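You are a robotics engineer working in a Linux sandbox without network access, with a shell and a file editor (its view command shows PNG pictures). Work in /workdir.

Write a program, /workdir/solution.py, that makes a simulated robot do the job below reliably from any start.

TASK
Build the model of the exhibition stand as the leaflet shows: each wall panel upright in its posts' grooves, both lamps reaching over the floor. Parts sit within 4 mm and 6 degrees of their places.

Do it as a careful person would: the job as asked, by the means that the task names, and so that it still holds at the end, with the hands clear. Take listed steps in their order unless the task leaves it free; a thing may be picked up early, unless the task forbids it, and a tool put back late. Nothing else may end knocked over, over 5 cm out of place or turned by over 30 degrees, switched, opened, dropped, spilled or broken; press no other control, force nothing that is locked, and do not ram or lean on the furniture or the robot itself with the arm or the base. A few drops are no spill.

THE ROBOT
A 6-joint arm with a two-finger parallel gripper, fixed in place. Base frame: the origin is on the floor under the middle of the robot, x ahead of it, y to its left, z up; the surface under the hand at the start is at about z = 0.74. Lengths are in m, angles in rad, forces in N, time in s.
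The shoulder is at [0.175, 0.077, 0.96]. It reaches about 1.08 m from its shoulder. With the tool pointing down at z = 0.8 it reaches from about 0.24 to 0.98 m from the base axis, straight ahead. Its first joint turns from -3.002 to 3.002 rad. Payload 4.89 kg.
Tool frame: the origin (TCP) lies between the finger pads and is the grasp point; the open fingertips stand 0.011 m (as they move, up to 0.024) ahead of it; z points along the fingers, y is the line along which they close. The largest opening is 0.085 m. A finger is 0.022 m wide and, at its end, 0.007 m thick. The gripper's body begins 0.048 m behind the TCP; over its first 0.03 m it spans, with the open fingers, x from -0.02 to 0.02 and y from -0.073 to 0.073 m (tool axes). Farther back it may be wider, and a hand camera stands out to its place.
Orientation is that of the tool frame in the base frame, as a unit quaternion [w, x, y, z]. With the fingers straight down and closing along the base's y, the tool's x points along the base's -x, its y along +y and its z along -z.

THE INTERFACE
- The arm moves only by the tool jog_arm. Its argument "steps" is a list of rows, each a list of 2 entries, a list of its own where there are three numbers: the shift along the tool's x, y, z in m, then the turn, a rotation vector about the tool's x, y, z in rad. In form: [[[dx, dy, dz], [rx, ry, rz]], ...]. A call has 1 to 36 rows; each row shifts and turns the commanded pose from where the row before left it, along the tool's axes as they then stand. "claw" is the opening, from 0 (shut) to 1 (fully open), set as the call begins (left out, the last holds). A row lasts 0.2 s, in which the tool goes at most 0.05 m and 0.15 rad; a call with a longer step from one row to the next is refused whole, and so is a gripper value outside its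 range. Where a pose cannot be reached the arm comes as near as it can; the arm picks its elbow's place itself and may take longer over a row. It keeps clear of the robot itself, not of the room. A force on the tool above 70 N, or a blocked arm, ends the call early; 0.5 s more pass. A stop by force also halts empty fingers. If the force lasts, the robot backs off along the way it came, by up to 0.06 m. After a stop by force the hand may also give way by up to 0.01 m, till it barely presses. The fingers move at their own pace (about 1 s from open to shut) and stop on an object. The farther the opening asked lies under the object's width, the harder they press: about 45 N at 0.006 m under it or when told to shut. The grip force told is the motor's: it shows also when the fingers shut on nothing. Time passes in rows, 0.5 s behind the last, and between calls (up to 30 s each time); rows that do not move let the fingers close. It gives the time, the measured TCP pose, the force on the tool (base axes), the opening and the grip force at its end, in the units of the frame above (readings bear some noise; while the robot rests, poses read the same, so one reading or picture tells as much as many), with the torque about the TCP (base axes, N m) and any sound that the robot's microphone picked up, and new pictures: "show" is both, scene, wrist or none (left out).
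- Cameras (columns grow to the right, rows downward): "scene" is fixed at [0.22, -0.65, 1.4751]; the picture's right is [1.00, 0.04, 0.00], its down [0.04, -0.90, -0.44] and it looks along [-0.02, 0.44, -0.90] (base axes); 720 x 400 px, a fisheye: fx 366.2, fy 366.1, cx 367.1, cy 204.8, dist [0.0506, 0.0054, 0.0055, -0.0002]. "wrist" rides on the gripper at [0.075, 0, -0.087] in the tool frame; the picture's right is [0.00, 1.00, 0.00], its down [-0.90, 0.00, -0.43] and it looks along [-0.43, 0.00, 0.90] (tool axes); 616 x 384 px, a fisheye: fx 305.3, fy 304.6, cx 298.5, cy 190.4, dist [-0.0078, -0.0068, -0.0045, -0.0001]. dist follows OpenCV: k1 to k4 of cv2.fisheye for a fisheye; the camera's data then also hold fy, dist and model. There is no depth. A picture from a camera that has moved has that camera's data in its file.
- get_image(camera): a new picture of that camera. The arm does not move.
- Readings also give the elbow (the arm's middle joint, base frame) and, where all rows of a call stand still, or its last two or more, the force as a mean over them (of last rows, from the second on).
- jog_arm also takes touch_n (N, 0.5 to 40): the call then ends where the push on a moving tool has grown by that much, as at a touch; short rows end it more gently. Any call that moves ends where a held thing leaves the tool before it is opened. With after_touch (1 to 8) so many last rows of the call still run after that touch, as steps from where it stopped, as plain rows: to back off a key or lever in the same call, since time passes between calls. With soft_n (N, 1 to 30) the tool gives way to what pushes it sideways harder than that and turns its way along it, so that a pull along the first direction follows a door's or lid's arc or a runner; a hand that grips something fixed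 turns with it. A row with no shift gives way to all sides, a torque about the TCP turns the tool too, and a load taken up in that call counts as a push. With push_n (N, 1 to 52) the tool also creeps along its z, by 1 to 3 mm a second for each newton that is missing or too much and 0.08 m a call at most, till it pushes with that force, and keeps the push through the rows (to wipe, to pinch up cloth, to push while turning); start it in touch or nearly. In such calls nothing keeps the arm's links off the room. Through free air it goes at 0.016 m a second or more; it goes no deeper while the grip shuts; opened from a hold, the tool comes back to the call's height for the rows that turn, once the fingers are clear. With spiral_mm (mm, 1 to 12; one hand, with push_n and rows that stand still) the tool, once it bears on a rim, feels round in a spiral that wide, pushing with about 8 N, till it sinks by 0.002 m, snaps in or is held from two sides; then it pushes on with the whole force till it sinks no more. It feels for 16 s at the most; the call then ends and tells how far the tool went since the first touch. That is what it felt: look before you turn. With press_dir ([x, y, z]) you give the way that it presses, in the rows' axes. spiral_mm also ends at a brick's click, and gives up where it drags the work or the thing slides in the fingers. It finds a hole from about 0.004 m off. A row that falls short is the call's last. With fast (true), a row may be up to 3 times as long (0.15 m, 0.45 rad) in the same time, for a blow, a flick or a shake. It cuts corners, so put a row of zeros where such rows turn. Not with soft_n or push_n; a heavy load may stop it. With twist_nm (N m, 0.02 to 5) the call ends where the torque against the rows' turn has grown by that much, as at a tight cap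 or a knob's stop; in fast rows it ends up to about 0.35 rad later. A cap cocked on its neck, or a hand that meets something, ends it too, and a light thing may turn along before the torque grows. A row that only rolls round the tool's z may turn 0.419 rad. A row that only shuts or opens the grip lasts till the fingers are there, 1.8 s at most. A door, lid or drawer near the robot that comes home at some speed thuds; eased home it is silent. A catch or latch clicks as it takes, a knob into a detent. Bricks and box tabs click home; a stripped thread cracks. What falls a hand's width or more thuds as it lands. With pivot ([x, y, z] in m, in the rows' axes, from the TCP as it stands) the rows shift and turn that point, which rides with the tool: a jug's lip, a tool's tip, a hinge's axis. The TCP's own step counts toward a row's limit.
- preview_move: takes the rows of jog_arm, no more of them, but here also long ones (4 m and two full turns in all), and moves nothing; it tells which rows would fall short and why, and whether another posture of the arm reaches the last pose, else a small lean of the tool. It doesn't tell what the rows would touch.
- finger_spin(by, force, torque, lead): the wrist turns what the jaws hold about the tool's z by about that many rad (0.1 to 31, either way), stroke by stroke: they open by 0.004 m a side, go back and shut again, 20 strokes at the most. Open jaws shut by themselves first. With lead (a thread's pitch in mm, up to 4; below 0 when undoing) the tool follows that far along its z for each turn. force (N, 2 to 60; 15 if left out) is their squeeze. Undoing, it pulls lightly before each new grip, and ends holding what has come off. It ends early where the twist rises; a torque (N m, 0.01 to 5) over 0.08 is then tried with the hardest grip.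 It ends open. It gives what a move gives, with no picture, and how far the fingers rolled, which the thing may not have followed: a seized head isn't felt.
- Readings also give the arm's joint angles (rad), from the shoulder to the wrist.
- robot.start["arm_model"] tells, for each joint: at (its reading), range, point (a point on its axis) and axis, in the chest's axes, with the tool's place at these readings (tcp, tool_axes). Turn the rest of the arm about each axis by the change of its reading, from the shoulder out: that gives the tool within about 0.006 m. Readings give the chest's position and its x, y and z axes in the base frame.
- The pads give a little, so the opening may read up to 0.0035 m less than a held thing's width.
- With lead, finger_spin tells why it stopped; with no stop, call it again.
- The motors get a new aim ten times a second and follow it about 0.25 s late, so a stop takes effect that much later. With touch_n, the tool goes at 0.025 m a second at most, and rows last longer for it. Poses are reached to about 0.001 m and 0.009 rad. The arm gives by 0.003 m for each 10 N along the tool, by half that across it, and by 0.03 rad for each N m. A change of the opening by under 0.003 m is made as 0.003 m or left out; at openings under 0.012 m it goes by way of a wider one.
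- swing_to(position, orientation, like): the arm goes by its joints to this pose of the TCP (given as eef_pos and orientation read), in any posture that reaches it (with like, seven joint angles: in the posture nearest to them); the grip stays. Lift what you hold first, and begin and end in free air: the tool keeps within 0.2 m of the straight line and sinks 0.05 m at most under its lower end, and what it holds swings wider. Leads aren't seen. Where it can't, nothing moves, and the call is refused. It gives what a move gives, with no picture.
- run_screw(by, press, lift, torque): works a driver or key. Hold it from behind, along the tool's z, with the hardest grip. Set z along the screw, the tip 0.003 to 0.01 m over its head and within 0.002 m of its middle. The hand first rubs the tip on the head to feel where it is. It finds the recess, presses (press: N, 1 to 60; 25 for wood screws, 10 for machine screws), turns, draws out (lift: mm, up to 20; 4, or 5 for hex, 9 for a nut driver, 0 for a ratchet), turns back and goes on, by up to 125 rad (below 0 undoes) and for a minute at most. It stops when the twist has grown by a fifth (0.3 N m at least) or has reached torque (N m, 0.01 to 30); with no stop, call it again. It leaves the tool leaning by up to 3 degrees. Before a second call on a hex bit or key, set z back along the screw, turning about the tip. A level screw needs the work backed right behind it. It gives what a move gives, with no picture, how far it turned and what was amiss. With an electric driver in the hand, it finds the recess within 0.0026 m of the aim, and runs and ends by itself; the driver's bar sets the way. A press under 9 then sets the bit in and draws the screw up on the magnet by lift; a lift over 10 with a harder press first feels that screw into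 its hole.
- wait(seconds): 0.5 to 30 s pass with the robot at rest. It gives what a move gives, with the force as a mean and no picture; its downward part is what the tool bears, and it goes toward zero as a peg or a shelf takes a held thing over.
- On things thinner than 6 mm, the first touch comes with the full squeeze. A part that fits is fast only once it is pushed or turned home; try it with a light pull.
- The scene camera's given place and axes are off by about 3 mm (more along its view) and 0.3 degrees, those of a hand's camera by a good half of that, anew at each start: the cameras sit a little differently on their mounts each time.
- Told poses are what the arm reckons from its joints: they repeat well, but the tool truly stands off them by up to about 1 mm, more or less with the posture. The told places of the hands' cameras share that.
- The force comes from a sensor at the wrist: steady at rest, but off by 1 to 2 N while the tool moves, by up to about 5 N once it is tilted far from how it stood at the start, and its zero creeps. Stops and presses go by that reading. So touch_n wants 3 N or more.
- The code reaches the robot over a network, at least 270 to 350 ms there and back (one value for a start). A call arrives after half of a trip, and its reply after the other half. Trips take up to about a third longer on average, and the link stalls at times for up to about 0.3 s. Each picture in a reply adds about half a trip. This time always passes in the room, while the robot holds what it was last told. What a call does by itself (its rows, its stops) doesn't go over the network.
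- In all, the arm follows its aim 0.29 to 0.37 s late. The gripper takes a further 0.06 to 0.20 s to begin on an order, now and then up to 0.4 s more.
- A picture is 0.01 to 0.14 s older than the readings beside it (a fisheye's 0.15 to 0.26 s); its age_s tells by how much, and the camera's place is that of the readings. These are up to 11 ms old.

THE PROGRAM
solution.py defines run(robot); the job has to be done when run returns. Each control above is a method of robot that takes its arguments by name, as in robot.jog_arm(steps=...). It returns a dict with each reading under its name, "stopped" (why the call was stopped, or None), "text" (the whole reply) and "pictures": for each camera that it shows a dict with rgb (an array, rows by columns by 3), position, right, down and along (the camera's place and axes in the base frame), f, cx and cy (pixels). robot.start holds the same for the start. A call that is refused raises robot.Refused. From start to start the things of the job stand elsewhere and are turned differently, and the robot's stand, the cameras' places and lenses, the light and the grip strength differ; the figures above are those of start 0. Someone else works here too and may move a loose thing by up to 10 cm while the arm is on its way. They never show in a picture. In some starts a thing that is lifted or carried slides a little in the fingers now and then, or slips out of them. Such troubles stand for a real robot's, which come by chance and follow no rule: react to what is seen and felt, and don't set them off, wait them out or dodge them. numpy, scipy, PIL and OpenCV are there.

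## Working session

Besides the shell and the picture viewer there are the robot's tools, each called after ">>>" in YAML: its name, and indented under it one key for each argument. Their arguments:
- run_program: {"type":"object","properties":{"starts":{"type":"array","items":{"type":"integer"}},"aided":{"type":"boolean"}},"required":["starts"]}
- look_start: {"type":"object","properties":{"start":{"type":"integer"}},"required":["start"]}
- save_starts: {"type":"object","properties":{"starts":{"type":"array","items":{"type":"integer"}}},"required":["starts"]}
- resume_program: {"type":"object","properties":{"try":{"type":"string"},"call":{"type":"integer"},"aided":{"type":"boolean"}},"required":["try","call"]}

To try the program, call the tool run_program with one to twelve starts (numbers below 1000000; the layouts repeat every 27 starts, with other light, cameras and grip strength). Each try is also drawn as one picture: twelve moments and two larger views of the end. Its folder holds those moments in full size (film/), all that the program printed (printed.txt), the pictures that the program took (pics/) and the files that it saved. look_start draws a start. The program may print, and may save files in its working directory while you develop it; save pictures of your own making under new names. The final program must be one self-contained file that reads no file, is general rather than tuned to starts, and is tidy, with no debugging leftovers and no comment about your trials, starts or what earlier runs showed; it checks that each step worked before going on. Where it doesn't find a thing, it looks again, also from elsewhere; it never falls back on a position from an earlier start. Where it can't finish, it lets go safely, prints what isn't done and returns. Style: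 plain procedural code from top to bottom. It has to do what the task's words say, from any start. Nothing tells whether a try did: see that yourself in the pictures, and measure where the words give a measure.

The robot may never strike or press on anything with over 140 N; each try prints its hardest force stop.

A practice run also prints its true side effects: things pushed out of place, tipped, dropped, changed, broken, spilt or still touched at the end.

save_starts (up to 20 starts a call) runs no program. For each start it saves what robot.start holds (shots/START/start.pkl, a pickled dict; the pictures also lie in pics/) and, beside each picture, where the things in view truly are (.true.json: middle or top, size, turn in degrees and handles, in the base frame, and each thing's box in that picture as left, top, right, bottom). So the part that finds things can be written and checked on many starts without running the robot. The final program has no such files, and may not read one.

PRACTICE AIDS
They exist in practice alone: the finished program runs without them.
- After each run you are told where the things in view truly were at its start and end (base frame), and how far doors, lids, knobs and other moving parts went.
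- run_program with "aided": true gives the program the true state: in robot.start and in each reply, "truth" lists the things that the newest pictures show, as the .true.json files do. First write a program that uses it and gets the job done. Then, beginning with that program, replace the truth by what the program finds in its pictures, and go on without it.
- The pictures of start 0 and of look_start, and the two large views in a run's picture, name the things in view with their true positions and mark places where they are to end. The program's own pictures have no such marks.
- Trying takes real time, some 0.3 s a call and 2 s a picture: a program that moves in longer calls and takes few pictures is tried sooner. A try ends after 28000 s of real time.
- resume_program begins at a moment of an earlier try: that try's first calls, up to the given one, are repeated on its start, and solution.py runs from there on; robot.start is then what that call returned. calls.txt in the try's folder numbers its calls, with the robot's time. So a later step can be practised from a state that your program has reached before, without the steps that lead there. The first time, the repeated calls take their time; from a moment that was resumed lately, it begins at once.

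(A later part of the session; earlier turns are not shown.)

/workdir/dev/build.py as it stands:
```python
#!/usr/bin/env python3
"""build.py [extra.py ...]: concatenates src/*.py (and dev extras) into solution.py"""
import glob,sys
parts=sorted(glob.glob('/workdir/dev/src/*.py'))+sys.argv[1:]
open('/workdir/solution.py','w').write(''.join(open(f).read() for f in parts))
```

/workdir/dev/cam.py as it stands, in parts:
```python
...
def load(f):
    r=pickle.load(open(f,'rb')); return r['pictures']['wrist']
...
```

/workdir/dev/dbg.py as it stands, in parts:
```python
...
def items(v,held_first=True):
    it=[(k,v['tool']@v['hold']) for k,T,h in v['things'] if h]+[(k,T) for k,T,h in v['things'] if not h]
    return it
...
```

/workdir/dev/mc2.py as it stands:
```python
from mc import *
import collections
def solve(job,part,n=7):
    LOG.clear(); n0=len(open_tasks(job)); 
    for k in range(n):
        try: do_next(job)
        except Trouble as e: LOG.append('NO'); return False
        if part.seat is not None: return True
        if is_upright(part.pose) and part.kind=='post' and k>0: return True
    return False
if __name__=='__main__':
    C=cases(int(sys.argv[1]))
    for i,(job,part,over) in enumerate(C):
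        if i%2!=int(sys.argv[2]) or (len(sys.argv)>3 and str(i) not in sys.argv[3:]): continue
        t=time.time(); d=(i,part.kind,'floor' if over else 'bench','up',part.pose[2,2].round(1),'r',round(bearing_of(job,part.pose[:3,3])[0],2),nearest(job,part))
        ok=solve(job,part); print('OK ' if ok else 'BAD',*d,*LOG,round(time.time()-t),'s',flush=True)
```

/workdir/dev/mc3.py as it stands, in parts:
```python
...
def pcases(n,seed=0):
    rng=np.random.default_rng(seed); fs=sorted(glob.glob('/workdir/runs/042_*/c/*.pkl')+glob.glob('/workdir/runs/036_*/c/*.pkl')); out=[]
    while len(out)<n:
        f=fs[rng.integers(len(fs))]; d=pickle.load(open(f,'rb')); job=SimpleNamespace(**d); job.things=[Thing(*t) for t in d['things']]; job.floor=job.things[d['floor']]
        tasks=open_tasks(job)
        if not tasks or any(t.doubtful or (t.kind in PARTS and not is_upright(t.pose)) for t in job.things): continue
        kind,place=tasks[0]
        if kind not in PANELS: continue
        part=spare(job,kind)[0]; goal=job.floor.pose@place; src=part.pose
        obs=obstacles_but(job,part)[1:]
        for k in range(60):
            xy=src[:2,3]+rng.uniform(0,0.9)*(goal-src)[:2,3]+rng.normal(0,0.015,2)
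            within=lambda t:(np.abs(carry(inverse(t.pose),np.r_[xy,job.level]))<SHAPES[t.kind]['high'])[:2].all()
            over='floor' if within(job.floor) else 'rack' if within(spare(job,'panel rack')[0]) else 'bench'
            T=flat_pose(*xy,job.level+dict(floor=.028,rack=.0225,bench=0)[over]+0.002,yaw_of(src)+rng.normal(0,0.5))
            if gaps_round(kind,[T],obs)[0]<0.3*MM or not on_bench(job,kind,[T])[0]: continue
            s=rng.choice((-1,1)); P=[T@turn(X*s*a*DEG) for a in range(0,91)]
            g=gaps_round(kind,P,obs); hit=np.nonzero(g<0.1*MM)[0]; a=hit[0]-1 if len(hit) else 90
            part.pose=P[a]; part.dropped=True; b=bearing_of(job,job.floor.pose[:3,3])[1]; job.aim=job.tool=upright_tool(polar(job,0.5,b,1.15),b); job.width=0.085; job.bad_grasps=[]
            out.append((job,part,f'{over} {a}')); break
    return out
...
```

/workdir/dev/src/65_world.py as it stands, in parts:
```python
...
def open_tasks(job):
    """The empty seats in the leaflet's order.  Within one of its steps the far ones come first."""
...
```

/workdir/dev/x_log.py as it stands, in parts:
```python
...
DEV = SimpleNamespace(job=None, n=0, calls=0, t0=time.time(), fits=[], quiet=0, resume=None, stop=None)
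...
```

```bash
cd /workdir/dev && sed -i "s/part=spare(job,kind)\[0\]; goal/part=spare(job,kind)[0]; part.home=part.pose if part.home is None else part.home; goal/" mc3.py && OMP_NUM_THREADS=1 timeout 560 python3 mc3.py 70 | cut -c1-200; grep -c OK o0.txt; grep -v "^OK" o0.txt | cut -c1-200
```

```text
BAD 0 teal panel floor 54 r 0.66 [(1, 'counter'), (1, 'floor'), (8, 'tower')] False NO 1 s
OK  1 teal panel rack 35 r 0.83 [(1, 'purple panel'), (2, 'panel rack'), (6, 'orange panel')] True ASIDE:teal7.0 1 s
OK  2 orange panel floor 10 r 0.83 [(1, 'tower'), (2, 'floor'), (20, 'post')] True ora3.9/-20 2 s
OK  3 teal panel rack 43 r 0.82 [(1, 'orange panel'), (3, 'panel rack'), (22, 'purple panel')] True ASIDE:teal5.6 1 s
BAD 4 white panel rack 90 r 0.72 [(2, 'panel rack'), (3, 'floor'), (23, 'post')] False NO 1 s
BAD 5 purple panel rack 90 r 0.91 [(3, 'panel rack'), (18, 'leaflet'), (26, 'floor')] False NO 1 s
OK  6 orange panel rack 24 r 0.84 [(2, 'teal panel'), (3, 'panel rack'), (50, 'beam')] True ASIDE:oran7.6 1 s
BAD 7 teal panel rack 28 r 0.84 [(2, 'purple panel'), (3, 'panel rack'), (50, 'beam')] False NO 0 s
BAD 8 purple panel rack 90 r 0.93 [(2, 'panel rack'), (17, 'floor'), (50, 'beam')] False NO 1 s
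BAD 9 teal panel rack 7 r 0.94 [(1, 'purple panel'), (3, 'panel rack'), (36, 'floor')] True NO 8 s
OK  10 purple panel floor 0 r 0.69 [(1, 'table'), (3, 'floor'), (9, 'counter')] True 0 s
BAD 11 orange panel floor 35 r 0.77 [(0, 'white panel'), (2, 'floor'), (8, 'post')] False NO 0 s
BAD 12 teal panel rack 29 r 0.69 [(1, 'purple panel'), (3, 'panel rack'), (50, 'beam')] False NO 0 s
BAD 13 teal panel rack 90 r 0.87 [(2, 'panel rack'), (39, 'purple panel'), (50, 'beam')] False NO 0 s
OK  14 orange panel floor 15 r 0.6 [(1, 'tower'), (2, 'floor'), (17, 'post')] True ASIDE:oran5.2 1 s
BAD 15 orange panel floor 7 r 0.78 [(1, 'post'), (3, 'floor'), (5, 'white panel')] False NO 1 s
OK  16 white panel rack 17 r 0.74 [(2, 'orange panel'), (2, 'panel rack'), (50, 'beam')] True ASIDE:whit5.4 1 s
BAD 17 orange panel rack 30 r 0.78 [(2, 'purple panel'), (3, 'panel rack'), (9, 'floor')] False NO 0 s
BAD 18 white panel rack 55 r 0.71 [(0, 'purple panel'), (2, 'panel rack'), (14, 'orange panel')] False NO 1 s
BAD 19 orange panel rack 60 r 0.75 [(1, 'purple panel'), (2, 'panel rack'), (50, 'beam')] False NO 0 s
OK  20 purple panel floor 10 r 0.81 [(1, 'tower'), (2, 'floor'), (2, 'white panel')] True 1 s
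OK  21 white panel floor 13 r 0.67 [(2, 'floor'), (2, 'post'), (5, 'orange panel')] True ASIDE:whit5.8 1 s
OK  22 orange panel rack 37 r 0.87 [(0, 'white panel'), (2, 'panel rack'), (4, 'teal panel')] True ASIDE:oran9.2 1 s
OK  23 teal panel floor 35 r 0.69 [(1, 'plinth'), (2, 'floor'), (2, 'post')] True ASIDE:teal5.7 1 s
BAD 24 teal panel rack 27 r 0.84 [(1, 'orange panel'), (2, 'panel rack'), (50, 'beam')] False NO 1 s
OK  25 orange panel floor 45 r 0.79 [(1, 'table'), (2, 'floor'), (16, 'plinth')] True ASIDE:oran5.6 1 s
OK  26 white panel rack 4 r 0.75 [(1, 'orange panel'), (3, 'panel rack'), (50, 'beam')] True whi3.9/0 1 s
BAD 27 white panel rack 90 r 0.76 [(2, 'beam'), (2, 'panel rack'), (50, 'counter')] False NO 1 s
OK  28 teal panel rack 22 r 0.62 [(1, 'orange panel'), (3, 'panel rack'), (50, 'beam')] True ASIDE:teal13.8 1 s
BAD 29 teal panel rack 83 r 0.78 [(1, 'floor'), (2, 'panel rack'), (12, 'post')] False NO 0 s
BAD 30 purple panel rack 90 r 0.89 [(2, 'panel rack'), (26, 'leaflet'), (50, 'beam')] False NO 0 s
OK  31 white panel floor 36 r 0.55 [(1, 'plinth'), (2, 'floor'), (9, 'table')] True ASIDE:whit12.0 1 s
BAD 32 white panel rack 90 r 0.78 [(2, 'panel rack'), (50, 'beam'), (50, 'counter')] False NO 1 s
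BAD 33 orange panel rack 43 r 0.81 [(1, 'purple panel'), (2, 'panel rack'), (28, 'floor')] False NO 0 s
OK  34 orange panel floor 32 r 0.8 [(1, 'post'), (2, 'floor'), (38, 'panel rack')] True ASIDE:oran5.2 1 s
BAD 35 white panel rack 90 r 0.71 [(2, 'panel rack'), (36, 'orange panel'), (50, 'beam')] False NO 1 s
OK  36 teal panel rack 27 r 0.88 [(1, 'orange panel'), (3, 'panel rack'), (44, 'purple panel')] True ASIDE:teal5.8 1 s
OK  37 white panel floor 23 r 0.83 [(1, 'plinth'), (2, 'floor'), (15, 'post')] True ASIDE:whit5.3 1 s
BAD 38 white panel rack 86 r 0.79 [(2, 'floor'), (2, 'panel rack'), (9, 'beam')] False NO 1 s
BAD 39 purple panel rack 89 r 0.88 [(1, 'panel rack'), (50, 'beam'), (50, 'counter')] False NO 0 s
OK  40 white panel floor 51 r 0.74 [(2, 'floor'), (2, 'table'), (4, 'plinth')] True ASIDE:whit5.9 1 s
OK  41 purple panel floor 19 r 0.79 [(1, 'plinth'), (2, 'floor'), (4, 'tower')] True pur9.1/0 1 s
BAD 42 orange panel floor 22 r 0.72 [(1, 'plinth'), (2, 'floor'), (17, 'table')] False NO 0 s
BAD 43 teal panel rack 16 r 0.89 [(1, 'purple panel'), (3, 'panel rack'), (40, 'orange panel')] False NO 1 s
OK  44 white panel floor 6 r 0.62 [(1, 'post'), (3, 'floor'), (13, 'orange panel')] True ASIDE:whit6.8 1 s
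OK  45 orange panel rack 46 r 0.65 [(0, 'white panel'), (2, 'panel rack'), (21, 'floor')] True ASIDE:oran5.3 1 s
BAD 46 white panel rack 42 r 0.59 [(1, 'teal panel'), (2, 'panel rack'), (21, 'floor')] False NO 18 s
BAD 47 white panel rack 90 r 0.5 [(2, 'panel rack'), (25, 'orange panel'), (35, 'floor')] False NO 1 s
BAD 48 white panel floor 90 r 0.75 [(1, 'floor'), (12, 'post'), (18, 'teal panel')] False NO 1 s
BAD 49 purple panel rack 87 r 0.87 [(1, 'panel rack'), (2, 'floor'), (21, 'leaflet')] False NO 0 s
BAD 50 white panel floor 31 r 0.74 [(1, 'post'), (2, 'floor'), (6, 'plinth')] False NO 1 s
BAD 51 purple panel rack 90 r 0.91 [(2, 'panel rack'), (26, 'floor'), (50, 'beam')] False NO 0 s
BAD 52 purple panel rack 56 r 0.87 [(1, 'leaflet'), (1, 'panel rack'), (50, 'beam')] False NO 0 s
OK  53 orange panel rack 36 r 0.77 [(1, 'teal panel'), (2, 'panel rack'), (45, 'white panel')] True ASIDE:oran7.8 1 s
BAD 54 teal panel floor 90 r 0.68 [(1, 'floor'), (4, 'plinth'), (7, 'panel rack')] False NO 0 s
BAD 55 orange panel floor 58 r 0.78 [(1, 'floor'), (2, 'plinth'), (8, 'panel rack')] False NO 0 s
BAD 56 purple panel rack 90 r 0.62 [(2, 'panel rack'), (17, 'floor'), (39, 'post')] False NO 1 s
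BAD 57 orange panel floor 16 r 0.82 [(0, 'post'), (2, 'tower'), (3, 'floor')] False NO 2 s
OK  58 white panel rack 7 r 0.76 [(1, 'orange panel'), (3, 'panel rack'), (50, 'beam')] True 1 s
BAD 59 white panel rack 14 r 0.84 [(1, 'orange panel'), (3, 'panel rack'), (50, 'beam')] False NO 6 s
BAD 60 purple panel rack 90 r 0.83 [(2, 'panel rack'), (4, 'floor'), (50, 'beam')] False NO 1 s
OK  61 orange panel floor 10 r 0.77 [(1, 'plinth'), (2, 'floor'), (22, 'panel rack')] True 0 s
BAD 62 teal panel rack 27 r 0.79 [(2, 'panel rack'), (2, 'purple panel'), (50, 'beam')] False NO 0 s
OK  63 orange panel floor 59 r 0.75 [(1, 'floor'), (3, 'table'), (13, 'white panel')] True ASIDE:oran5.5 1 s
BAD 64 teal panel floor 90 r 0.89 [(2, 'floor'), (6, 'post'), (20, 'leaflet')] False NO 2 s
BAD 65 purple panel rack 90 r 0.88 [(2, 'panel rack'), (27, 'floor'), (30, 'leaflet')] False NO 0 s
BAD 66 white panel bench 61 r 0.64 [(1, 'panel rack'), (5, 'floor'), (19, 'post')] False NO 1 s
BAD 67 teal panel rack 85 r 0.82 [(2, 'floor'), (2, 'panel rack'), (10, 'purple panel')] False NO 1 s
OK  68 teal panel floor 4 r 0.89 [(2, 'post'), (3, 'floor'), (37, 'post')] True ASIDE:teal6.0 2 s
BAD 69 white panel bench 14 r 0.72 [(1, 'post'), (7, 'floor'), (8, 'orange panel')] False NO 1 s
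8
```

```bash
cd /workdir/runs; cat ../dev/o0.txt | cut -c1-170; for d in 038_*; do echo == $d; grep -n "DROP\|RECOVERED\|GIVEN" $d/log.txt | cut -c1-260; done
```

```text
OK  0 table bench up -1.0 r 0.77 [(2, 'post rack'), (11, 'lamp'), (15, 'post')] ASIDE:tabl10.3 ASIDE:tabl8.7 14 s
OK  2 post bench up 0.0 r 0.75 [(8, 'floor'), (27, 'post'), (46, 'post rack')] ASIDE:post13.7 11 s
OK  4 lamp bench up 0.0 r 0.88 [(50, 'beam'), (50, 'counter'), (50, 'floor')] ASIDE:lamp5.1 ASIDE:lamp9.8 5 s
OK  6 post floor up 0.0 r 0.82 [(0, 'floor'), (35, 'post rack'), (48, 'plinth')] ASIDE:post12.1 10 s
OK  8 post floor up 0.0 r 0.9 [(0, 'floor'), (7, 'plinth'), (8, 'table')] ASIDE:post13.0 11 s
OK  10 post floor up 0.0 r 0.58 [(1, 'floor'), (25, 'post rack'), (46, 'counter')] ASIDE:post6.5 9 s
OK  12 counter floor up -1.0 r 0.62 [(1, 'floor'), (50, 'beam'), (50, 'lamp')] ASIDE:coun8.0 ASIDE:coun5.4 10 s
OK  14 post floor up 0.0 r 0.67 [(1, 'floor'), (39, 'tower'), (50, 'beam')] ASIDE:post12.0 12 s
OK  16 counter floor up -1.0 r 0.69 [(1, 'floor'), (50, 'beam'), (50, 'lamp')] ASIDE:coun8.1 ASIDE:coun5.6 14 s
== 038_start354
60:[25] DROP plinth 23 26 [516.2 677.7 905.5] yaw 39.0 tilt [-0.  -0.3]
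87:[61] RECOVERED plinth dropped at 25 calls 36
92:[68] DROP tower 13 25 [705.8 368.1 948.6] yaw 45.9 tilt [0.2 0.1]
148:[145] GIVEN UP ('tower', 16, 68) ['the lamp was not where it had been', None, None, 'there is no way to bring the tower to its place', 'there is no way to bring the tower to its place']
153:[152] DROP post 23 25 [521.7 761.8 867.6] yaw -50.8 tilt [0.1 0.1]
180:[194] RECOVERED post dropped at 152 calls 42
185:[201] DROP post 13 21 [649.1 563.6 937.3] yaw -48.5 tilt [0.  0.2]
219:[246] RECOVERED post dropped at 201 calls 45
244:[291] DROP post 15 26 [523.2 618.1 953.1] yaw -48.9 tilt [ 0.1 -0.1]
281:[348] RECOVERED post dropped at 291 calls 57
286:[355] DROP teal panel 15 17 [506.4 756.2 932.8] yaw 130.6 tilt [0.3 0.3]
328:[416] GIVEN UP ('teal panel', 7, 355) ['there is no way to bring the teal panel to its place', 'there is no way to bring the teal panel to its place']
433:[1029] GIVEN UP None ['the arm did not arrive: it fell short', None, None, 'there is no way to bring the purple panel to its place', 'there is no way to bring the purple panel to its place']
449:[1046] GIVEN UP None ['there is no way to bring the lamp to its place', 'there is no way to bring the lamp to its place']
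== 038_start355
84:[63] DROP table 7 29 [681.7 135.5 940.3] yaw 10.1 tilt [-0.   0.1]
128:[124] RECOVERED table dropped at 63 calls 61
163:[184] DROP post 24 28 [645.7 594.3 936.9] yaw 46.7 tilt [-0.1 -0.1]
254:[327] RECOVERED post dropped at 184 calls 143
283:[425] DROP white panel 15 33 [328.7 695.8 963.7] yaw -89.8 tilt [1.1 0.9]
311:[470] GIVEN UP ('white panel', 6, 425) ['the white panel slipped out of the fingers', None, None, 'the fingers did not get the white panel', 'the white panel is not to be seen', 'the white panel is not to be seen', 'the white panel is not to be seen']
316:[477] DROP orange panel 20 33 [463.7 682.8 961.7] yaw -127.0 tilt [1.1 0.8]
361:[558] RECOVERED orange panel dropped at 477 calls 81
366:[566] DROP purple panel 14 21 [401.  778.5 964.3] yaw -81.9 tilt [-1.1 -0.4]
378:[571] GIVEN UP ('purple panel', 4, 566) ['the purple panel slipped out of the fingers', None, None, 'there is no way to bring the purple panel to its place', 'there is no way to bring the purple panel to its place']
383:[578] DROP lamp 7 22 [753.3 218.7 939.1] yaw 42.6 tilt [ 0. -0.]
411:[615] RECOVERED lamp dropped at 578 calls 37
416:[623] DROP lamp 17 32 [666.3 364.7 957.5] yaw -168.4 tilt [-0.  -0.1]
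439:[658] GIVEN UP ('lamp', 2, 623) ['the lamp slipped out of the fingers', None, 'the lamp is not to be seen', 'the lamp is not to be seen', None, 'there is no way to bring the lamp to its place', 'there is no way to bring the lamp to its place']
444:[658] GIVEN UP None ['there is no way to bring the beam to its place', 'there is no way to bring the beam to its place']
== 038_start356
116:[119] DROP post 17 21 [434.3 807.1 867.7] yaw -45.5 tilt [ 0.1 -0. ]
149:[169] RECOVERED post dropped at 119 calls 50
154:[176] DROP post 4 21 [773.2 518.8 890.6] yaw -44.9 tilt [-0.2  0.3]
171:[200] RECOVERED post dropped at 176 calls 24
176:[207] DROP post 20 21 [561.4 676.3 852.4] yaw -45.6 tilt [0.1 0. ]
213:[264] RECOVERED post dropped at 207 calls 57
228:[288] DROP post 12 28 [661.7 456.9 972.6] yaw -22.8 tilt [0.  0.1]
258:[333] RECOVERED post dropped at 288 calls 45
263:[340] DROP teal panel 4 12 [290.8 884.  881.4] yaw 134.7 tilt [1.4 1.2]
299:[382] GIVEN UP ('teal panel', 7, 340) ['there is no way to bring the teal panel to its place', 'there is no way to bring the teal panel to its place']
352:[387] GIVEN UP None ['the arm did not arrive: it fell short', 'the purple panel is not to be seen', 'the purple panel is not to be seen', 'the purple panel is not to be seen']
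365:[390] GIVEN UP None ['there is no clear way', 'there is no clear way', 'there is no clear way']
378:[393] GIVEN UP None ['there is no clear way', 'there is no clear way', 'there is no clear way']
391:[396] GIVEN UP None ['there is no clear way', 'there is no clear way', 'there is no clear way']
== 038_start357
94:[83] DROP plinth 14 23 [456.9 654.  957.9] yaw 47.4 tilt [-0.  -0.2]
136:[135] GIVEN UP ('plinth', 17, 83) ['there is no way to bring the plinth to its place', 'there is no way to bring the plinth to its place']
151:[159] DROP post 5 25 [738.9 415.2 915.9] yaw -44.8 tilt [0.1 0.1]
196:[229] RECOVERED post dropped at 159 calls 70
211:[252] DROP post 13 29 [ 579.3  608.  1024.5] yaw 5.9 tilt [5.  0.2]
253:[307] RECOVERED post dropped at 252 calls 55
268:[330] DROP teal panel 3 14 [360.6 814.3 846.8] yaw -45.2 tilt [1.3 1.4]
319:[424] RECOVERED teal panel dropped at 330 calls 94
438:[741] DROP lamp 22 29 [704.7 483.1 955.1] yaw -99.2 tilt [ 1.9 -0.9]
467:[782] GIVEN UP ('lamp', 3, 741) ['there is no way to bring the lamp to its place', 'there is no way to bring the lamp to its place']
472:[789] DROP beam 10 12 [464.  461.8 948.6] yaw -46.1 tilt [0.  0.1]
1225:[1852] GIVEN UP ('beam', 1, 789) [None, 'the beam does not go in', None, 'the beam does not go in', None, 'the beam does not go in', None, 'the beam does not go in', None, 'the beam does not go in', None, 'the beam does not go in', None]
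```

```bash
cd /workdir/runs; f() { echo "== $1"; sed -n "$2,$3p" $1/log.txt | grep -v "steer\|best\|floor True\|=====" | cut -c1-210; }; f 038_start354 286 328; f 038_start355 283 361;  f 038_start356 263 299; f 038_start357 268 319
```

```text
== 038_start354
[355] DROP teal panel 15 17 [506.4 756.2 932.8] yaw 130.6 tilt [0.3 0.3]
[356]    SOUND heard: thud
[357]   TROUBLE in do_next the teal panel slipped out of the fingers
[360]   confirm teal panel 3 0.17 [ 1.15 -5.01  3.36] [-2.7   1.69  6.39]
[360]   FOUND teal panel [512.8 747.4 769. ] yaw 124.0 tilt [-47.5 -32. ] truth [([0.463, 0.714, 0.769], -56.0, 90)] mid [0.463, 0.714, 0.769]
[361]   plan white panel 1.4 [-0.    0.   88.07] [  0. 180.   0.] 0.021
[362]   confirm white panel 1 0.81 [-1.08  0.5  -0.22] [ 0.17  0.52 -0.53]
[366]   took 2.9 [-0.59  0.    0.98] [0.   0.05 0.  ]
[369]   hold 0.78 [-0.3   0.4  -0.14] [ 0.28 -0.5   0.13]
[369]   seat [-0.1   0.07  0.  ] [0. 0. 0.]
[374]   hold 0.83 [-0.49 -0.04  1.  ] [0.03 0.13 0.  ]
[377]   POKE white panel True [-0.39  0.11 -0.42] [-0.25  0.14 -0.07] [0.2, 0.1, 1.4]
[379]   confirm white panel 1 0.89 [-0.36 -0.62 -0.4 ] [-0.55 -0.02  0.08]
[380]   plan orange panel 0.8 [-0.    0.   88.07] [  0. 180.   0.] 0.021
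[381]   confirm orange panel 1 0.9 [-0.17 -0.09 -1.4 ] [-0.17  0.32  0.08]
[385]   took 2.9 [-0.13  0.    1.03] [0.   0.11 0.  ]
[388]   hold 0.74 [0.42 0.27 2.41] [0.35 1.83 0.24]
[388]   seat [-0.14  0.61 -0.  ] [0. 0. 0.]
[393]   hold 0.77 [0.14 0.22 2.47] [-0.36 -0.04 -0.05]
[395]   POKE orange panel False [  0.48   1.83 119.58] [ 0.76 -0.28 -0.01] [-0.4, 0.3, 1.5]
[405]   hold 0.77 [ 3.86 -0.09 -2.78] [  0.34 -10.75   0.03]
[405]   seat [-0.41  0.49 -0.  ] [0. 0. 0.]
[411]   hold 0.87 [0.39 0.03 0.08] [-0.06  0.56  0.04]
[414]   POKE orange panel True [-0.65  0.55 -1.03] [ 0.12  0.99 -0.03] [-0.8, 0.3, 1.8]
[416]   confirm orange panel 1 0.89 [0.35 0.9  0.3 ] [-0.   -0.18  0.13]
[416]   TROUBLE in do_next there is no way to bring the teal panel to its place
[416]   TROUBLE in do_next there is no way to bring the teal panel to its place
[416] GIVEN UP ('teal panel', 7, 355) ['there is no way to bring the teal panel to its place', 'there is no way to bring the teal panel to its place']
== 038_start355
[425] DROP white panel 15 33 [328.7 695.8 963.7] yaw -89.8 tilt [1.1 0.9]
[426]    SOUND heard: thud
[427]    SOUND heard: thud, thud
[427]   TROUBLE in do_next the white panel slipped out of the fingers
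[430]   confirm white panel 3 0.12 [-1.03 -2.33  0.39] [-5.1   0.    0.18]
[430]   FOUND white panel [179.9 568.6 738. ] yaw 134.7 tilt [9.7 9.7] truth [([0.189, 0.437, 0.001], 130.0, 90)] mid [0.19, 0.579, 0.796]
[431]   plan white panel 5.3 [ -0.     0.   119.07] [  0. 180.   0.] 0.021
[432]   confirm white panel 1 0.7 [ 1.3  -0.38  0.08] [-0.42 -0.02  0.01]
[437]   TROUBLE in do_next the fingers did not get the white panel
[440]   confirm white panel 3 0.28 [-3.15 -1.05  2.93] [-0.44  0.61 -0.15]
[448]   TROUBLE in do_next the white panel is not to be seen
[451]   confirm white panel 3 0.31 [-2.8  -1.99  1.61] [-1.4   0.43  0.11]
[459]   TROUBLE in do_next the white panel is not to be seen
[462]   confirm white panel 3 0.31 [-2.69 -1.91  1.83] [-1.23 -0.22  0.22]
[470]   TROUBLE in do_next the white panel is not to be seen
[470] GIVEN UP ('white panel', 6, 425) ['the white panel slipped out of the fingers', None, None, 'the fingers did not get the white panel', 'the white panel is not to be seen', 'the white panel is not to be se
[471]   plan orange panel 0.6 [ 0.   -0.   88.07] [-180.    0.    0.] 0.021
[472]   confirm orange panel 1 0.92 [-0.37 -0.22 -0.99] [-0.09  0.12  0.23]
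[476]   took 2.9 [ 0.26 -0.    0.82] [-0.  -0.2  0. ]
[477] DROP orange panel 20 33 [463.7 682.8 961.7] yaw -127.0 tilt [1.1 0.8]
[478]    SOUND heard: thud
[479]   TROUBLE in do_next the orange panel slipped out of the fingers
[482]   confirm orange panel 3 0.12 [-3.98 -1.03  0.88] [ 0.21  1.03 -1.35]
[482]   FOUND orange panel [412.1 607.6 815.4] yaw -135.0 tilt [-37.2 -43.2] truth [([0.373, 0.563, 0.809], 47.0, 96)] mid [0.373, 0.562, 0.81]
[483]   plan orange panel 7.6 [  7.53   0.   117.05] [  -0. -150.   -0.] 0.021
[484]   confirm orange panel 1 0.77 [0.14 0.15 0.87] [-0.06  0.07 -0.23]
[488]   took 2.9 [0.46 0.   0.63] [ 0.   -0.16  0.  ]
[488]   SET_DOWN orange panel [282.5 734.6 744.5] yaw 135.0 tilt [ 0.1 -0.1]
[491]   hold 0.88 [-0.23  0.35  1.24] [ 0.04  0.91 -0.04]
[495]   POKE orange panel False [ 0.51 -0.04 16.96] [ 0.21 -0.08 -0.05] [-1.4, -0.7, 0.2]
[498]   hold 0.88 [ 0.07 -0.    0.22] [ 0.   -0.87 -0.01]
[502]   hold 0.88 [ 0.02  0.03 -0.01] [ 0.01 -0.01 -0.02]
[504]   POKE orange panel True [-0.66 -0.02 -0.31] [ 0.09  0.53 -0.  ] [-0.9, -0.1, 0.9]
[506]   confirm orange panel 1 0.8 [ 0.6  -0.8  -0.39] [-3.4   0.26 -0.1 ]
[507]   plan orange panel 0.7 [ 0.   -0.   88.07] [-180.    0.    0.] 0.021
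[509]   confirm orange panel 1 0.78 [1.48 0.05 0.79] [ 0.43 -0.73 -0.12]
[513]   took 2.9 [-0.54  0.    0.18] [0.   0.15 0.  ]
[516]   hold 0.7 [0.07 0.42 2.34] [0.04 1.04 0.02]
[516]   seat [-0.24 -0.58 -0.  ] [0. 0. 0.]
[522]   hold 0.79 [-0.49 -0.11  1.08] [0.24 0.17 0.09]
[524]   POKE orange panel False [ -0.49   0.89 127.13] [ 0.17 -0.11 -0.32] [0.1, 0.2, 1.6]
[531]   hold 0.78 [ 0.5   0.08 -1.31] [-0.2  -0.3  -0.06]
[531]   seat [ 0.21 -0.36 -0.  ] [0. 0. 0.]
[537]   hold 0.85 [-0.36 -0.09  1.14] [0.18 0.31 0.08]
[539]   POKE orange panel False [ -0.24   0.79 127.59] [ 0.42 -0.13 -0.02] [-0.8, 0.0, 0.6]
[546]   hold 0.71 [-0.18  0.1   0.22] [-0.19 -0.08 -0.07]
[546]   seat [-0.01 -0.35 -0.  ] [0. 0. 0.]
[553]   hold 0.64 [ 0.18 -0.03  1.35] [0.06 1.04 0.06]
[556]   POKE orange panel True [ 4.28  0.13 -2.92] [ 0.12 -1.27 -0.32] [0.0, -0.2, 1.2]
[558]   confirm orange panel 1 0.84 [ 0.42 -0.44 -0.35] [ 0.05  0.02 -0.25]
[558] RECOVERED orange panel dropped at 477 calls 81
== 038_start356
[340] DROP teal panel 4 12 [290.8 884.  881.4] yaw 134.7 tilt [1.4 1.2]
[341]    SOUND heard: thud
[342]   TROUBLE in do_next the teal panel slipped out of the fingers
[345]   confirm teal panel 3 0.38 [-0.85 -0.5   0.69] [-3.65  0.25  0.14]
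[345]   FOUND teal panel [364.3 807.4 769.9] yaw 124.2 tilt [47.1 32.6] truth [([0.413, 0.841, 0.77], -55.0, 90)] mid [0.414, 0.842, 0.769]
[346]   plan white panel 1.2 [-0.    0.   88.07] [  0. 180.   0.] 0.021
[347]   confirm white panel 1 0.85 [ 0.51  0.43 -1.36] [ 0.11  0.02 -0.22]
[351]   took 2.9 [-0.12  0.    0.43] [ 0.   -0.15  0.  ]
[354]   hold 0.77 [-1.33  0.43  7.21] [ 0.17  3.27 -0.04]
[354]   seat [0.   0.07 0.  ] [0. 0. 0.]
[359]   hold 0.75 [ 0.98  0.01 -0.45] [-0.01  0.84  0.  ]
[362]   POKE white panel True [-3.58  0.68 -6.53] [0.18 0.57 0.18] [-0.2, 0.9, 1.5]
[364]   confirm white panel 1 0.92 [0.12 0.87 0.16] [ 0.25  0.05 -0.03]
[365]   plan orange panel 0.7 [-0.18  0.   88.06] [  0. 175.   0.] 0.021
[366]   confirm orange panel 1 0.91 [ 0.2   0.1  -0.07] [-0.13  0.05  0.1 ]
[370]   took 2.9 [1.29 0.   1.66] [ 0.   -0.13  0.  ]
[373]   hold 0.89 [-0.16  0.41  0.18] [ 0.13 -0.17  0.03]
[373]   seat [-0.12  0.1   0.  ] [0. 0. 0.]
[377]   hold 0.83 [1.27 0.01 2.01] [-0.03  2.47  0.03]
[380]   POKE orange panel True [-3.76  0.28 -2.81] [-0.19  2.39  0.17] [0.8, -0.4, 1.6]
[382]   confirm orange panel 1 0.65 [ 0.12 -0.07 -0.16] [-0.    0.02  0.06]
[382]   TROUBLE in do_next there is no way to bring the teal panel to its place
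[382]   TROUBLE in do_next there is no way to bring the teal panel to its place
[382] GIVEN UP ('teal panel', 7, 340) ['there is no way to bring the teal panel to its place', 'there is no way to bring the teal panel to its place']
== 038_start357
[330] DROP teal panel 3 14 [360.6 814.3 846.8] yaw -45.2 tilt [1.3 1.4]
[332]   TROUBLE in do_next the teal panel slipped out of the fingers
[335]   confirm teal panel 3 0.31 [0.84 2.05 1.19] [6.2  0.04 0.37]
[335]   FOUND teal panel [345.5 788.2 791.2] yaw 48.1 tilt [-42.8  38.1] truth [([0.301, 0.828, 0.792], -132.0, 90)] mid [0.301, 0.828, 0.791]
[336]   plan teal panel 7.1 [-10.65   0.   114.65] [  0. 135.   0.] 0.011
[337]   confirm teal panel 1 0.64 [ 0.71 -0.09 -0.59] [ 0.17  0.23 -0.66]
[341]   took 3.2 [0.11 0.   0.51] [ 0.   -0.12  0.  ]
[341]   SET_DOWN teal panel [360.5 812.9 744.5] yaw 134.9 tilt [-0.1 -0.3]
[344]   hold 0.82 [-0.3   0.4   0.22] [ 0.25 -0.05 -0.16]
[349]   hold 0.73 [ 2.76  0.02 -2.41] [ 0.07  4.69 -0.03]
[349]   POKE teal panel False [-12.23  -0.53  12.97] [-0.28  4.35 -0.11] [-1.3, 1.7, -0.6]
[352]   hold 0.87 [-2.95 -0.08  2.06] [-0.04 -5.34  0.08]
[357]   POKE teal panel False [-0.44  0.13 17.98] [-0.32  0.02 -0.19] [-0.5, 0.2, -0.1]
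[360]   hold 0.8 [0.46 0.08 0.  ] [-0.01  0.97 -0.04]
[366]   hold 0.71 [ 1.96 -0.12 -1.97] [0.05 4.66 0.06]
[368]   POKE teal panel True [-12.5    0.03  -0.24] [ 0.13  4.8  -0.19] [-0.1, 0.9, -0.1]
[370]   confirm teal panel 1 0.8 [-0.21 -0.11 -0.41] [-1.6   0.07  0.41]
[371]   plan teal panel 2.4 [ 0.   -0.   88.07] [-180.    0.    0.] 0.021
[373]   confirm teal panel 1 0.8 [ 0.3  -0.04  0.06] [ 0.16 -0.08 -0.75]
[377]   took 2.8 [ 1.52 -0.    0.92] [-0.   -0.31  0.  ]
[380]   hold 0.78 [-1.31  0.24  6.51] [0.03 2.43 0.29]
[380]   seat [0.17 0.02 0.  ] [0. 0. 0.]
[384]   hold 0.73 [0.78 0.05 0.31] [-0.03  1.06 -0.1 ]
[386]   POKE teal panel False [  2.01   0.55 123.02] [-0.38 -1.11  0.1 ] [0.0, 0.7, 1.3]
[395]   hold 0.77 [ 9.21 -0.01 38.19] [  0.08 -14.78   0.08]
[395]   seat [-0.    0.17 -0.  ] [0. 0. 0.]
[399]   hold 0.68 [-15.44   0.06 -40.95] [-0.05 12.96 -0.06]
[399]   seat [ 0.11  0.23 -0.  ] [0. 0. 0.]
[406]   hold 0.62 [0.2  0.06 0.47] [-0.07  0.46  0.03]
[408]   POKE teal panel False [  0.64   0.12 127.72] [ 0.13  0.26 -0.06] [0.5, 0.5, 1.1]
[415]   hold 0.86 [-1.62 -0.04 -1.49] [ 0.08 -2.98 -0.08]
[415]   seat [ 0.09 -0.24 -0.  ] [0. 0. 0.]
[419]   hold 0.7 [ 1.02 -0.01  0.3 ] [-0.03  1.21  0.09]
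[422]   POKE teal panel True [ 3.72  0.31 -0.07] [ 0.21 -1.08  0.04] [0.1, 0.7, 1.5]
[424]   confirm teal panel 1 0.72 [ 0.78  1.67 -0.13] [0.86 0.07 0.28]
[424] RECOVERED teal panel dropped at 330 calls 94
```

```bash
cd /workdir/runs; sed -n '299,304p' 042_start414/calls.txt | cut -c1-150; sed -n '82,87p' 042_start420/calls.txt | cut -c1-150; cd ../dev; grep -c OK o0.txt; grep -v "^OK" o0.txt | cut -c1-200
cat > x_res.py <<'E'
CASES={'/workdir/runs/042_start414/c/0301.pkl':'orange panel','/workdir/runs/042_start420/c/0084.pkl':'table'}
_run2=run
def run(robot):
    DEV.resume=min(CASES,key=lambda f:np.linalg.norm(pickle.load(open(f,'rb'))['tool'][:3,3]-robot.start['eef_pos']))
    kind=CASES[DEV.resume]
    DEV.stop=lambda job: kind not in [k for k,_ in open_tasks(job)] and not any(t.doubtful for t in job.things) or DEV.calls>int(DEV.resume[-8:-4])+220
    _r=restore
    def r2(robot,f):
        job=_r(robot,f)
        for t in job.things:
            if t.doubtful: t.dropped=True
        return job
    globals()['restore']=r2
    _run2(robot)
E
python3 build.py x_log.py x_res.py
```

```text
299 856.6 s jog_arm
300 858.3 s jog_arm
301 864.6 s jog_arm
302 868.3 s jog_arm
303 872.2 s jog_arm
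304 877.9 s jog_arm
82 311.9 s jog_arm
83 313.2 s jog_arm
84 315.4 s jog_arm
85 317.9 s jog_arm
86 321.8 s jog_arm
87 346.3 s preview_move
13
```

>>> resume_program:
  try: "042_start420"
  call: 84

```text
start 420: the program ran to its end; ended at 432 s after 34 calls; force stops 0; side effects: none; picture: runs/043_start420/film.png
truly, at the start (base frame, m): model floor middle [0.449, 0.577, 0.754], turned -47.0 degrees; grooved post middle [0.598, 0.414, 0.821], turned -45.0 degrees; grooved post middle [0.633, 0.378, 0.821], turned -45.0 degrees; grooved post middle [0.633, 0.449, 0.821], turned -45.0 degrees; grooved post middle [0.668, 0.414, 0.821], turned -45.0 degrees; grooved post middle [0.668, 0.484, 0.821], turned -45.0 degrees; grooved post middle [0.704, 0.449, 0.821], turned -45.0 degrees; white wall panel middle [0.136, 0.73, 0.804], turned -45.0 degrees; orange wall panel middle [0.178, 0.772, 0.804], turned -45.0 degrees; teal wall panel middle [0.221, 0.815, 0.804], turned -45.0 degrees; purple wall panel middle [0.26, 0.854, 0.804], turned -45.0 degrees; model counter middle [0.525, 0.33, 0.766], turned 91.0 degrees; model plinth middle [0.73, 0.346, 0.765], turned -64.0 degrees; model tower middle [0.78, 0.493, 0.778], turned 136.0 degrees; model table middle [0.864, 0.548, 0.769], turned -41.0 degrees; fascia beam middle [0.283, 0.501, 0.751], turned -40.0 degrees
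truly, at the end (base frame, m): model floor middle [0.449, 0.577, 0.754], turned -47.0 degrees; grooved post middle [0.598, 0.414, 0.821], turned -45.0 degrees; grooved post middle [0.633, 0.378, 0.821], turned -45.0 degrees; grooved post middle [0.633, 0.449, 0.821], turned -45.0 degrees; grooved post middle [0.668, 0.414, 0.821], turned -45.0 degrees; grooved post middle [0.668, 0.484, 0.821], turned -45.0 degrees; grooved post middle [0.704, 0.449, 0.821], turned -45.0 degrees; white wall panel middle [0.136, 0.73, 0.804], turned -45.0 degrees; orange wall panel middle [0.178, 0.772, 0.804], turned -45.0 degrees; teal wall panel middle [0.221, 0.815, 0.804], turned -45.0 degrees; purple wall panel middle [0.26, 0.854, 0.804], turned -45.0 degrees; model counter middle [0.525, 0.33, 0.766], turned 91.0 degrees; model plinth middle [0.414, 0.667, 0.787], turned 132.0 degrees; model tower middle [0.532, 0.538, 0.8], turned -137.0 degrees; model table middle [0.392, 0.587, 0.791], turned -18.0 degrees; fascia beam middle [0.283, 0.501, 0.751], turned -40.0 degrees
```

>>> resume_program:
  try: "042_start414"
  call: 301

```text
start 414: the program ran to its end; ended at 996 s after 41 calls; force stops 0; side effects: none; picture: runs/044_start414/film.png
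truly, at the start (base frame, m): model floor middle [0.494, 0.64, 0.754], turned 147.0 degrees; grooved post middle [0.633, 0.449, 0.821], turned -45.0 degrees; grooved post middle [0.668, 0.414, 0.821], turned -45.0 degrees; grooved post middle [0.668, 0.484, 0.821], turned -45.0 degrees; grooved post middle [0.704, 0.449, 0.821], turned -45.0 degrees; grooved post middle [0.704, 0.52, 0.821], turned -45.0 degrees; grooved post middle [0.739, 0.484, 0.821], turned -45.0 degrees; white wall panel middle [0.171, 0.765, 0.804], turned -45.0 degrees; orange wall panel middle [0.213, 0.807, 0.804], turned -45.0 degrees; teal wall panel middle [0.256, 0.85, 0.804], turned -45.0 degrees; purple wall panel middle [0.296, 0.89, 0.804], turned -45.0 degrees; model counter middle [0.522, 0.345, 0.766], turned -93.0 degrees; model plinth middle [0.943, 0.462, 0.765], turned -134.0 degrees; model tower middle [0.672, 0.151, 0.778], turned -2.0 degrees; model table middle [0.747, 0.373, 0.769], turned 102.0 degrees; fascia beam middle [0.196, 0.623, 0.751], turned -41.0 degrees
truly, at the end (base frame, m): model floor middle [0.494, 0.64, 0.754], turned 147.0 degrees; grooved post middle [0.328, 0.639, 0.823], turned -123.0 degrees; grooved post middle [0.405, 0.589, 0.823], turned 56.0 degrees; grooved post middle [0.558, 0.487, 0.823], turned -33.0 degrees; grooved post middle [0.481, 0.538, 0.823], turned -33.0 degrees; grooved post middle [0.429, 0.793, 0.823], turned -33.0 degrees; white wall panel middle [0.171, 0.765, 0.804], turned -45.0 degrees; orange wall panel middle [0.365, 0.615, 0.828], turned 147.0 degrees; teal wall panel middle [0.519, 0.513, 0.828], turned 147.0 degrees; purple wall panel middle [0.296, 0.89, 0.804], turned -45.0 degrees; model counter middle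 [0.46, 0.716, 0.788], turned 146.0 degrees; model tower middle [0.404, 0.657, 0.8], turned 57.0 degrees; model table middle [0.551, 0.644, 0.791], turned 104.0 degrees; fascia beam middle [0.196, 0.623, 0.751], turned -41.0 degrees; model lamp middle [0.828, 0.542, 0.751], turned 113.0 degrees; model leaflet middle [0.655, 0.891, 0.873], turned -48.0 degrees
```

```bash
cd /workdir/dev; cat o0.txt | wc -l; tail -3 o0.txt | cut -c1-200; pgrep -fa mc2; (OMP_NUM_THREADS=1 timeout 560 python3 mc2.py 200 0 > o0.txt 2>&1 &); OMP_NUM_THREADS=1 timeout 560 python3 mc2.py 200 1 > o1.txt 2>&1; sleep 2; cat o0.txt o1.txt | grep -c "^OK"; cat o0.txt o1.txt | grep -v "^OK" | cut -c1-220; cat o0.txt o1.txt | awk '$(NF-1)>25' | cut -c1-200
```

```text
35
BAD 64 lamp bench up -1.0 r 0.73 [(1, 'floor'), (21, 'purple panel'), (32, 'post rack')] NO 1 s
OK  66 lamp bench up 0.0 r 0.85 [(35, 'post rack'), (50, 'beam'), (50, 'counter')] ASIDE:lamp11.1 3 s
OK  68 tower bench up -1.0 r 0.85 [(37, 'post rack'), (50, 'beam'), (50, 'counter')] ASIDE:towe10.8 ASIDE:towe9.2 15 s
65
BAD 38 post floor up 0.0 r 0.95 [(1, 'floor'), (18, 'post'), (29, 'leaflet')] NO 24 s
BAD 58 lamp floor up 0.0 r 0.8 [(1, 'floor'), (27, 'tower'), (29, 'post')] NO 0 s
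BAD 27 lamp floor up 0.0 r 0.82 [(1, 'floor'), (4, 'plinth'), (24, 'post')] NO 1 s
BAD 71 lamp bench up 0.0 r 0.82 [(1, 'floor'), (19, 'post'), (22, 'white panel')] NO 0 s
OK  28 plinth floor up 0.0 r 0.7 [(1, 'floor'), (45, 'beam'), (50, 'counter')] ASIDE:plin11.2 ASIDE:lamp6.9 ASIDE:beam1.0 DRAW44(0.0) 141 s
OK  30 plinth floor up -1.0 r 0.75 [(1, 'floor'), (50, 'beam'), (50, 'counter')] ASIDE:plin12.2 ASIDE:plin11.1 DRAW44(0.0) 78 s
OK  31 table bench up -1.0 r 0.82 [(5, 'post rack'), (17, 'post'), (21, 'post')] ASIDE:post1.7 ASIDE:tabl11.6 ASIDE:tabl8.7 39 s
OK  63 plinth floor up 0.0 r 0.86 [(1, 'floor'), (50, 'beam'), (50, 'counter')] ASIDE:plin11.6 ASIDE:tabl0.1 DRAW44(0.0) 72 s
```

```bash
cd /workdir/dev; cp -r src src_bak_044; python3 build.py; cat > lint.py <<'E'
import ast,re,collections
s=open('/workdir/solution.py').read(); t=ast.parse(s)
print(len(s.split('\n')),'lines'); 
for i,l in enumerate(s.split('\n')):
    if len(l)>120: print('long',i+1,len(l),l.strip()[:60])
used=collections.Counter(n.id for n in ast.walk(t) if isinstance(n,ast.Name) and isinstance(n.ctx,ast.Load))
top=[]
for n in t.body:
    if isinstance(n,(ast.FunctionDef,ast.ClassDef)): top.append(n.name)
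    if isinstance(n,ast.Assign): top+=[x.id for a in n.targets for x in ast.walk(a) if isinstance(x,ast.Name)]
    if isinstance(n,(ast.Import,ast.ImportFrom)): top+=[a.asname or a.name for a in n.names]
print('unused',[n for n in top if not used[n]],'dups',[n for n,c in collections.Counter(top).items() if c>1])
import builtins
for f in t.body:
    if isinstance(f,ast.FunctionDef):
        st={n.id for n in ast.walk(f) if isinstance(n,ast.Name) and isinstance(n.ctx,ast.Store)}|{a.arg for n in ast.walk(f) if isinstance(n,ast.arguments) for a in n.args+n.kwonlyargs+[x for x in (n.vararg,n.kwarg) if x]}|{n.name for n in ast.walk(f) if isinstance(n,(ast.FunctionDef,ast.ExceptHandler)) and n is not f and n.name}
        ld={n.id for n in ast.walk(f) if isinstance(n,ast.Name) and isinstance(n.ctx,ast.Load)}
        if st-ld-{'_'}: print(f.name,'unused local',st-ld-{'_'})
        if ld-st-set(top)-set(dir(builtins)): print(f.name,'UNDEFINED',ld-st-set(top)-set(dir(builtins)))
        if (st&set(top)): print(f.name,'shadows',st&set(top))
E
python3 lint.py; cat src/10_geometry.py src/30_camera.py
```

```text
2137 lines
long 266 124 "post": handling((15.4, 15.4), [(0, 142, 21), (0, 130, 21), 
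long 474 121 return PALETTE["slate"] / np.median(np.vstack([sample(rgb, p
long 1039 129 rows, corners = [backed_off(job.aim, 0.045)] * 3, route(job,
long 1076 124 return np.array([cv2.distanceTransform(np.uint8((edges == 0)
long 1085 123 shown = sample(depth, pixels / 2, cv2.INTER_NEAREST) > np.li
long 1107 125 places = places + job.chance.uniform(-0.006, 0.006, places.s
long 1126 121 return 0 if overlaps(form, T, others) else agreement * (show
long 1486 125 return next((rack for rack in racks if inside(SHAPES[rack.ki
long 1512 124 """A quick sifting: the grasps that point downwards and leav
long 1531 125 return sorted(usual + (with_room(job, further, goals, obstac
long 1658 128 merit -= 0.01 / swing * abs(angles[:, None]) + 0.04 * abs(si
long 1962 122 if any(thing.kind not in LOOSE for thing in things) or not o
long 2062 124 movable = [thing for thing in job.things if thing is not par
unused ['run'] dups []
handling shadows {'turns'}
joints_for shadows {'inside'}
choose_plan shadows {'take'}
"""Builds the model of the exhibition stand in the order of its leaflet.

Every part is found in pictures of the wrist camera by fitting its shape to the
edges and colours there.  Grasps and ways are planned on a model of the arm.
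A held part is measured again over its place, felt into it, let go only once it
is seated, and then looked at.  Lengths are in metres unless a name says mm.
"""
import copy
import functools
import itertools
from dataclasses import dataclass
from types import SimpleNamespace

import cv2
import numpy as np
from scipy.ndimage import binary_fill_holes
from scipy.spatial import ConvexHull
from scipy.spatial.transform import Rotation

MM = 0.001
DEG = np.pi / 180
X, Y, Z = np.eye(3)


# ---------------------------------------------------------------- poses

def unit(v):
    return np.asarray(v, float) / np.linalg.norm(v, axis=-1, keepdims=True)


def pose(place=(0, 0, 0), axes=np.eye(3)):
    T = np.eye(4)
    T[:3, :3], T[:3, 3] = axes, place
    return T


def turn(vector):
    return pose(axes=cv2.Rodrigues(np.array(vector, float))[0])


def turn_vector(T):
    return Rotation.from_matrix(T[:3, :3]).as_rotvec()


def inverse(T):
    return pose(-T[:3, :3].T @ T[:3, 3], T[:3, :3].T)


def carry(T, points):
    return np.asarray(points) @ T[:3, :3].T + T[:3, 3]


def moved(T, shift):
    return pose(shift) @ T


def turned_about(point, vector):
    return pose(point) @ turn(vector) @ pose(-np.asarray(point, float))


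def flat_pose(x, y, z, yaw):
    return pose((x, y, z)) @ turn(Z * yaw)


def yaw_of(T):
    return np.arctan2(T[1, 0], T[0, 0])


def between(A, B, share):
    axes = A[:3, :3] @ turn(share * turn_vector(inverse(A) @ B))[:3, :3]
    return pose(A[:3, 3] + share * (B[:3, 3] - A[:3, 3]), axes)


def apart(A, B):
    """Distance and angle between two poses."""
    return np.linalg.norm(A[:3, 3] - B[:3, 3]), np.linalg.norm(turn_vector(inverse(A) @ B))


# ---------------------------------------------------------------- shapes

def solid(corners_mm, colour):
    """A convex solid: its corners, the planes of its faces and its edges."""
    corners = np.array(corners_mm, float) * MM
    hull = ConvexHull(corners)
    planes, face = np.unique(hull.equations.round(6) + 0.0, axis=0, return_inverse=True)
    edges = []
    for a, (triangle, others) in enumerate(zip(hull.simplices, hull.neighbors)):
        for k, b in enumerate(others):
            if face[a] < face[b]:
                edges.append((*np.delete(triangle, k), face[a], face[b]))
    return {"corners": corners, "planes": planes, "edges": edges, "colour": colour,
            "triangles": list(zip(hull.simplices, face))}


def box(xs, ys, zs, colour=None):
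    return solid(list(itertools.product(xs, ys, zs)), colour)


def block(width, depth, zs, colour=None, at=(0, 0)):
    return box((at[0] - width / 2, at[0] + width / 2), (at[1] - depth / 2, at[1] + depth / 2), zs, colour)


def ring(diameter, z, at=(0, 0), count=20):
    angles = np.arange(count) * 2 * np.pi / count
    return [(at[0] + diameter / 2 * np.cos(a), at[1] + diameter / 2 * np.sin(a), z) for a in angles]


def disc(diameter, zs, colour, at=(0, 0)):
    return solid(ring(diameter, zs[0], at) + ring(diameter, zs[1], at), colour)


def shape(solids, spacing=2.0 * MM, least=2, hints=()):
    """Solids with points along their edges and on their faces, to compare with pictures.
    Hints are further groups of solids that show in slanted views, by their tops or by their sides."""
    edge_rows, face_rows, colours = [], [], []
    chance = np.random.default_rng(0)
    for body in solids:
        corners, planes = body["corners"], body["planes"]
        for i, j, a, b in body["edges"]:
            length = np.linalg.norm(corners[j] - corners[i])
            count = int(np.clip(length / spacing, least, 14 + length / (6 * spacing))) if length > 0.3 * MM else 0
            for share in (np.arange(count) + 1) / (count + 1):
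                edge_rows.append([corners[i] + share * (corners[j] - corners[i]),
                                  (corners[j] - corners[i]) / length, planes[a, :3], planes[b, :3]])
        for triangle, face in body["triangles"]:
            a, b, c = corners[triangle]
            area = np.linalg.norm(np.cross(b - a, c - a)) / 2
            for mix in chance.dirichlet((1, 1, 1), chance.poisson(area / (1.5 * spacing) ** 2)):
                face_rows.append([mix @ corners[triangle], planes[face, :3]])
                colours.append(body["colour"])
    edges, faces = np.array(edge_rows), np.array(face_rows)
    bare = ~inside(solids, faces[:, 0] + 0.01 * MM * faces[:, 1]) & np.not_equal(colours, None)
    order = chance.permutation(np.flatnonzero(bare))
    corners = np.vstack([body["corners"] for body in solids])
    return {"solids": solids, "edges": edges, "faces": faces[order], "colours": np.array(colours)[order],
            "low": corners.min(0), "high": corners.max(0), "corners": corners, "hints": [(solids, True), *hints]}


def inside(solids, points):
    return np.any([(points @ body["planes"][:, :3].T + body["planes"][:, 3] < 0).all(1) for body in solids], axis=0)


def distances_to(solids, eye, directions, skin=0.1 * MM):
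    """How far each ray from the eye goes until it meets one of the solids."""
    nearest = np.full(len(directions), np.inf)
    for body in solids:
        offset = body["corners"].mean(0) - eye
        radius = np.linalg.norm(body["corners"] - eye - offset, axis=1).max()
        aimed = np.flatnonzero((directions @ offset) ** 2 > offset @ offset - radius ** 2)
        height = body["planes"] @ np.r_[eye, 1] + skin
        slope = directions[aimed] @ body["planes"][:, :3].T + 1e-12
        enter = np.where(slope < 0, -height / slope, 0).max(1)
        leave = np.where(slope > 0, -height / slope, np.inf).min(1)
        nearest[aimed] = np.minimum(nearest[aimed], np.where((enter < leave) & (leave > 0), enter, np.inf))
    return nearest


# ---------------------------------------------------------------- the camera

def camera_pose(picture):
    axes = np.array([picture["right"], picture["down"], picture["along"]]).T
    return pose(picture["position"], Rotation.from_matrix(axes).as_matrix())


def to_pixels(view, local):
    """Fisheye projection of points given in the camera's axes."""
    off_axis = np.hypot(local[..., 0], local[..., 1]) + 1e-12
    angle = np.minimum(np.arctan2(off_axis, local[..., 2]), 1.45)
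    bent = angle * np.polyval(view["lens"], angle * angle)
    return view["centre"] + view["focal"] * local[..., :2] * (bent / off_axis)[..., None]


def project(view, points):
    return to_pixels(view, carry(inverse(view["eye"]), points))


def rays(view, pixels):
    flat = (np.asarray(pixels, float) - view["centre"]) / view["focal"]
    bent = np.linalg.norm(flat, axis=-1) + 1e-12
    angle = bent
    for _ in range(6):
        angle = bent / np.polyval(view["lens"], np.minimum(angle, 1.45) ** 2)
    local = np.concatenate([flat * (np.sin(angle) / bent)[..., None], np.cos(angle)[..., None]], axis=-1)
    return local @ view["eye"][:3, :3].T


def sample(image, pixels, how=cv2.INTER_LINEAR):
    """The image's values at an array of pixels; zero outside the image."""
    flat = np.reshape(pixels, (-1, 2)).astype(np.float32)
    padded = np.resize(flat, (len(flat) // 512 + 1, 512, 2))
    values = cv2.remap(image, padded, None, how).reshape(-1, *image.shape[2:])
    return values[:len(flat)].reshape(*np.shape(pixels)[:-1], *image.shape[2:])
```

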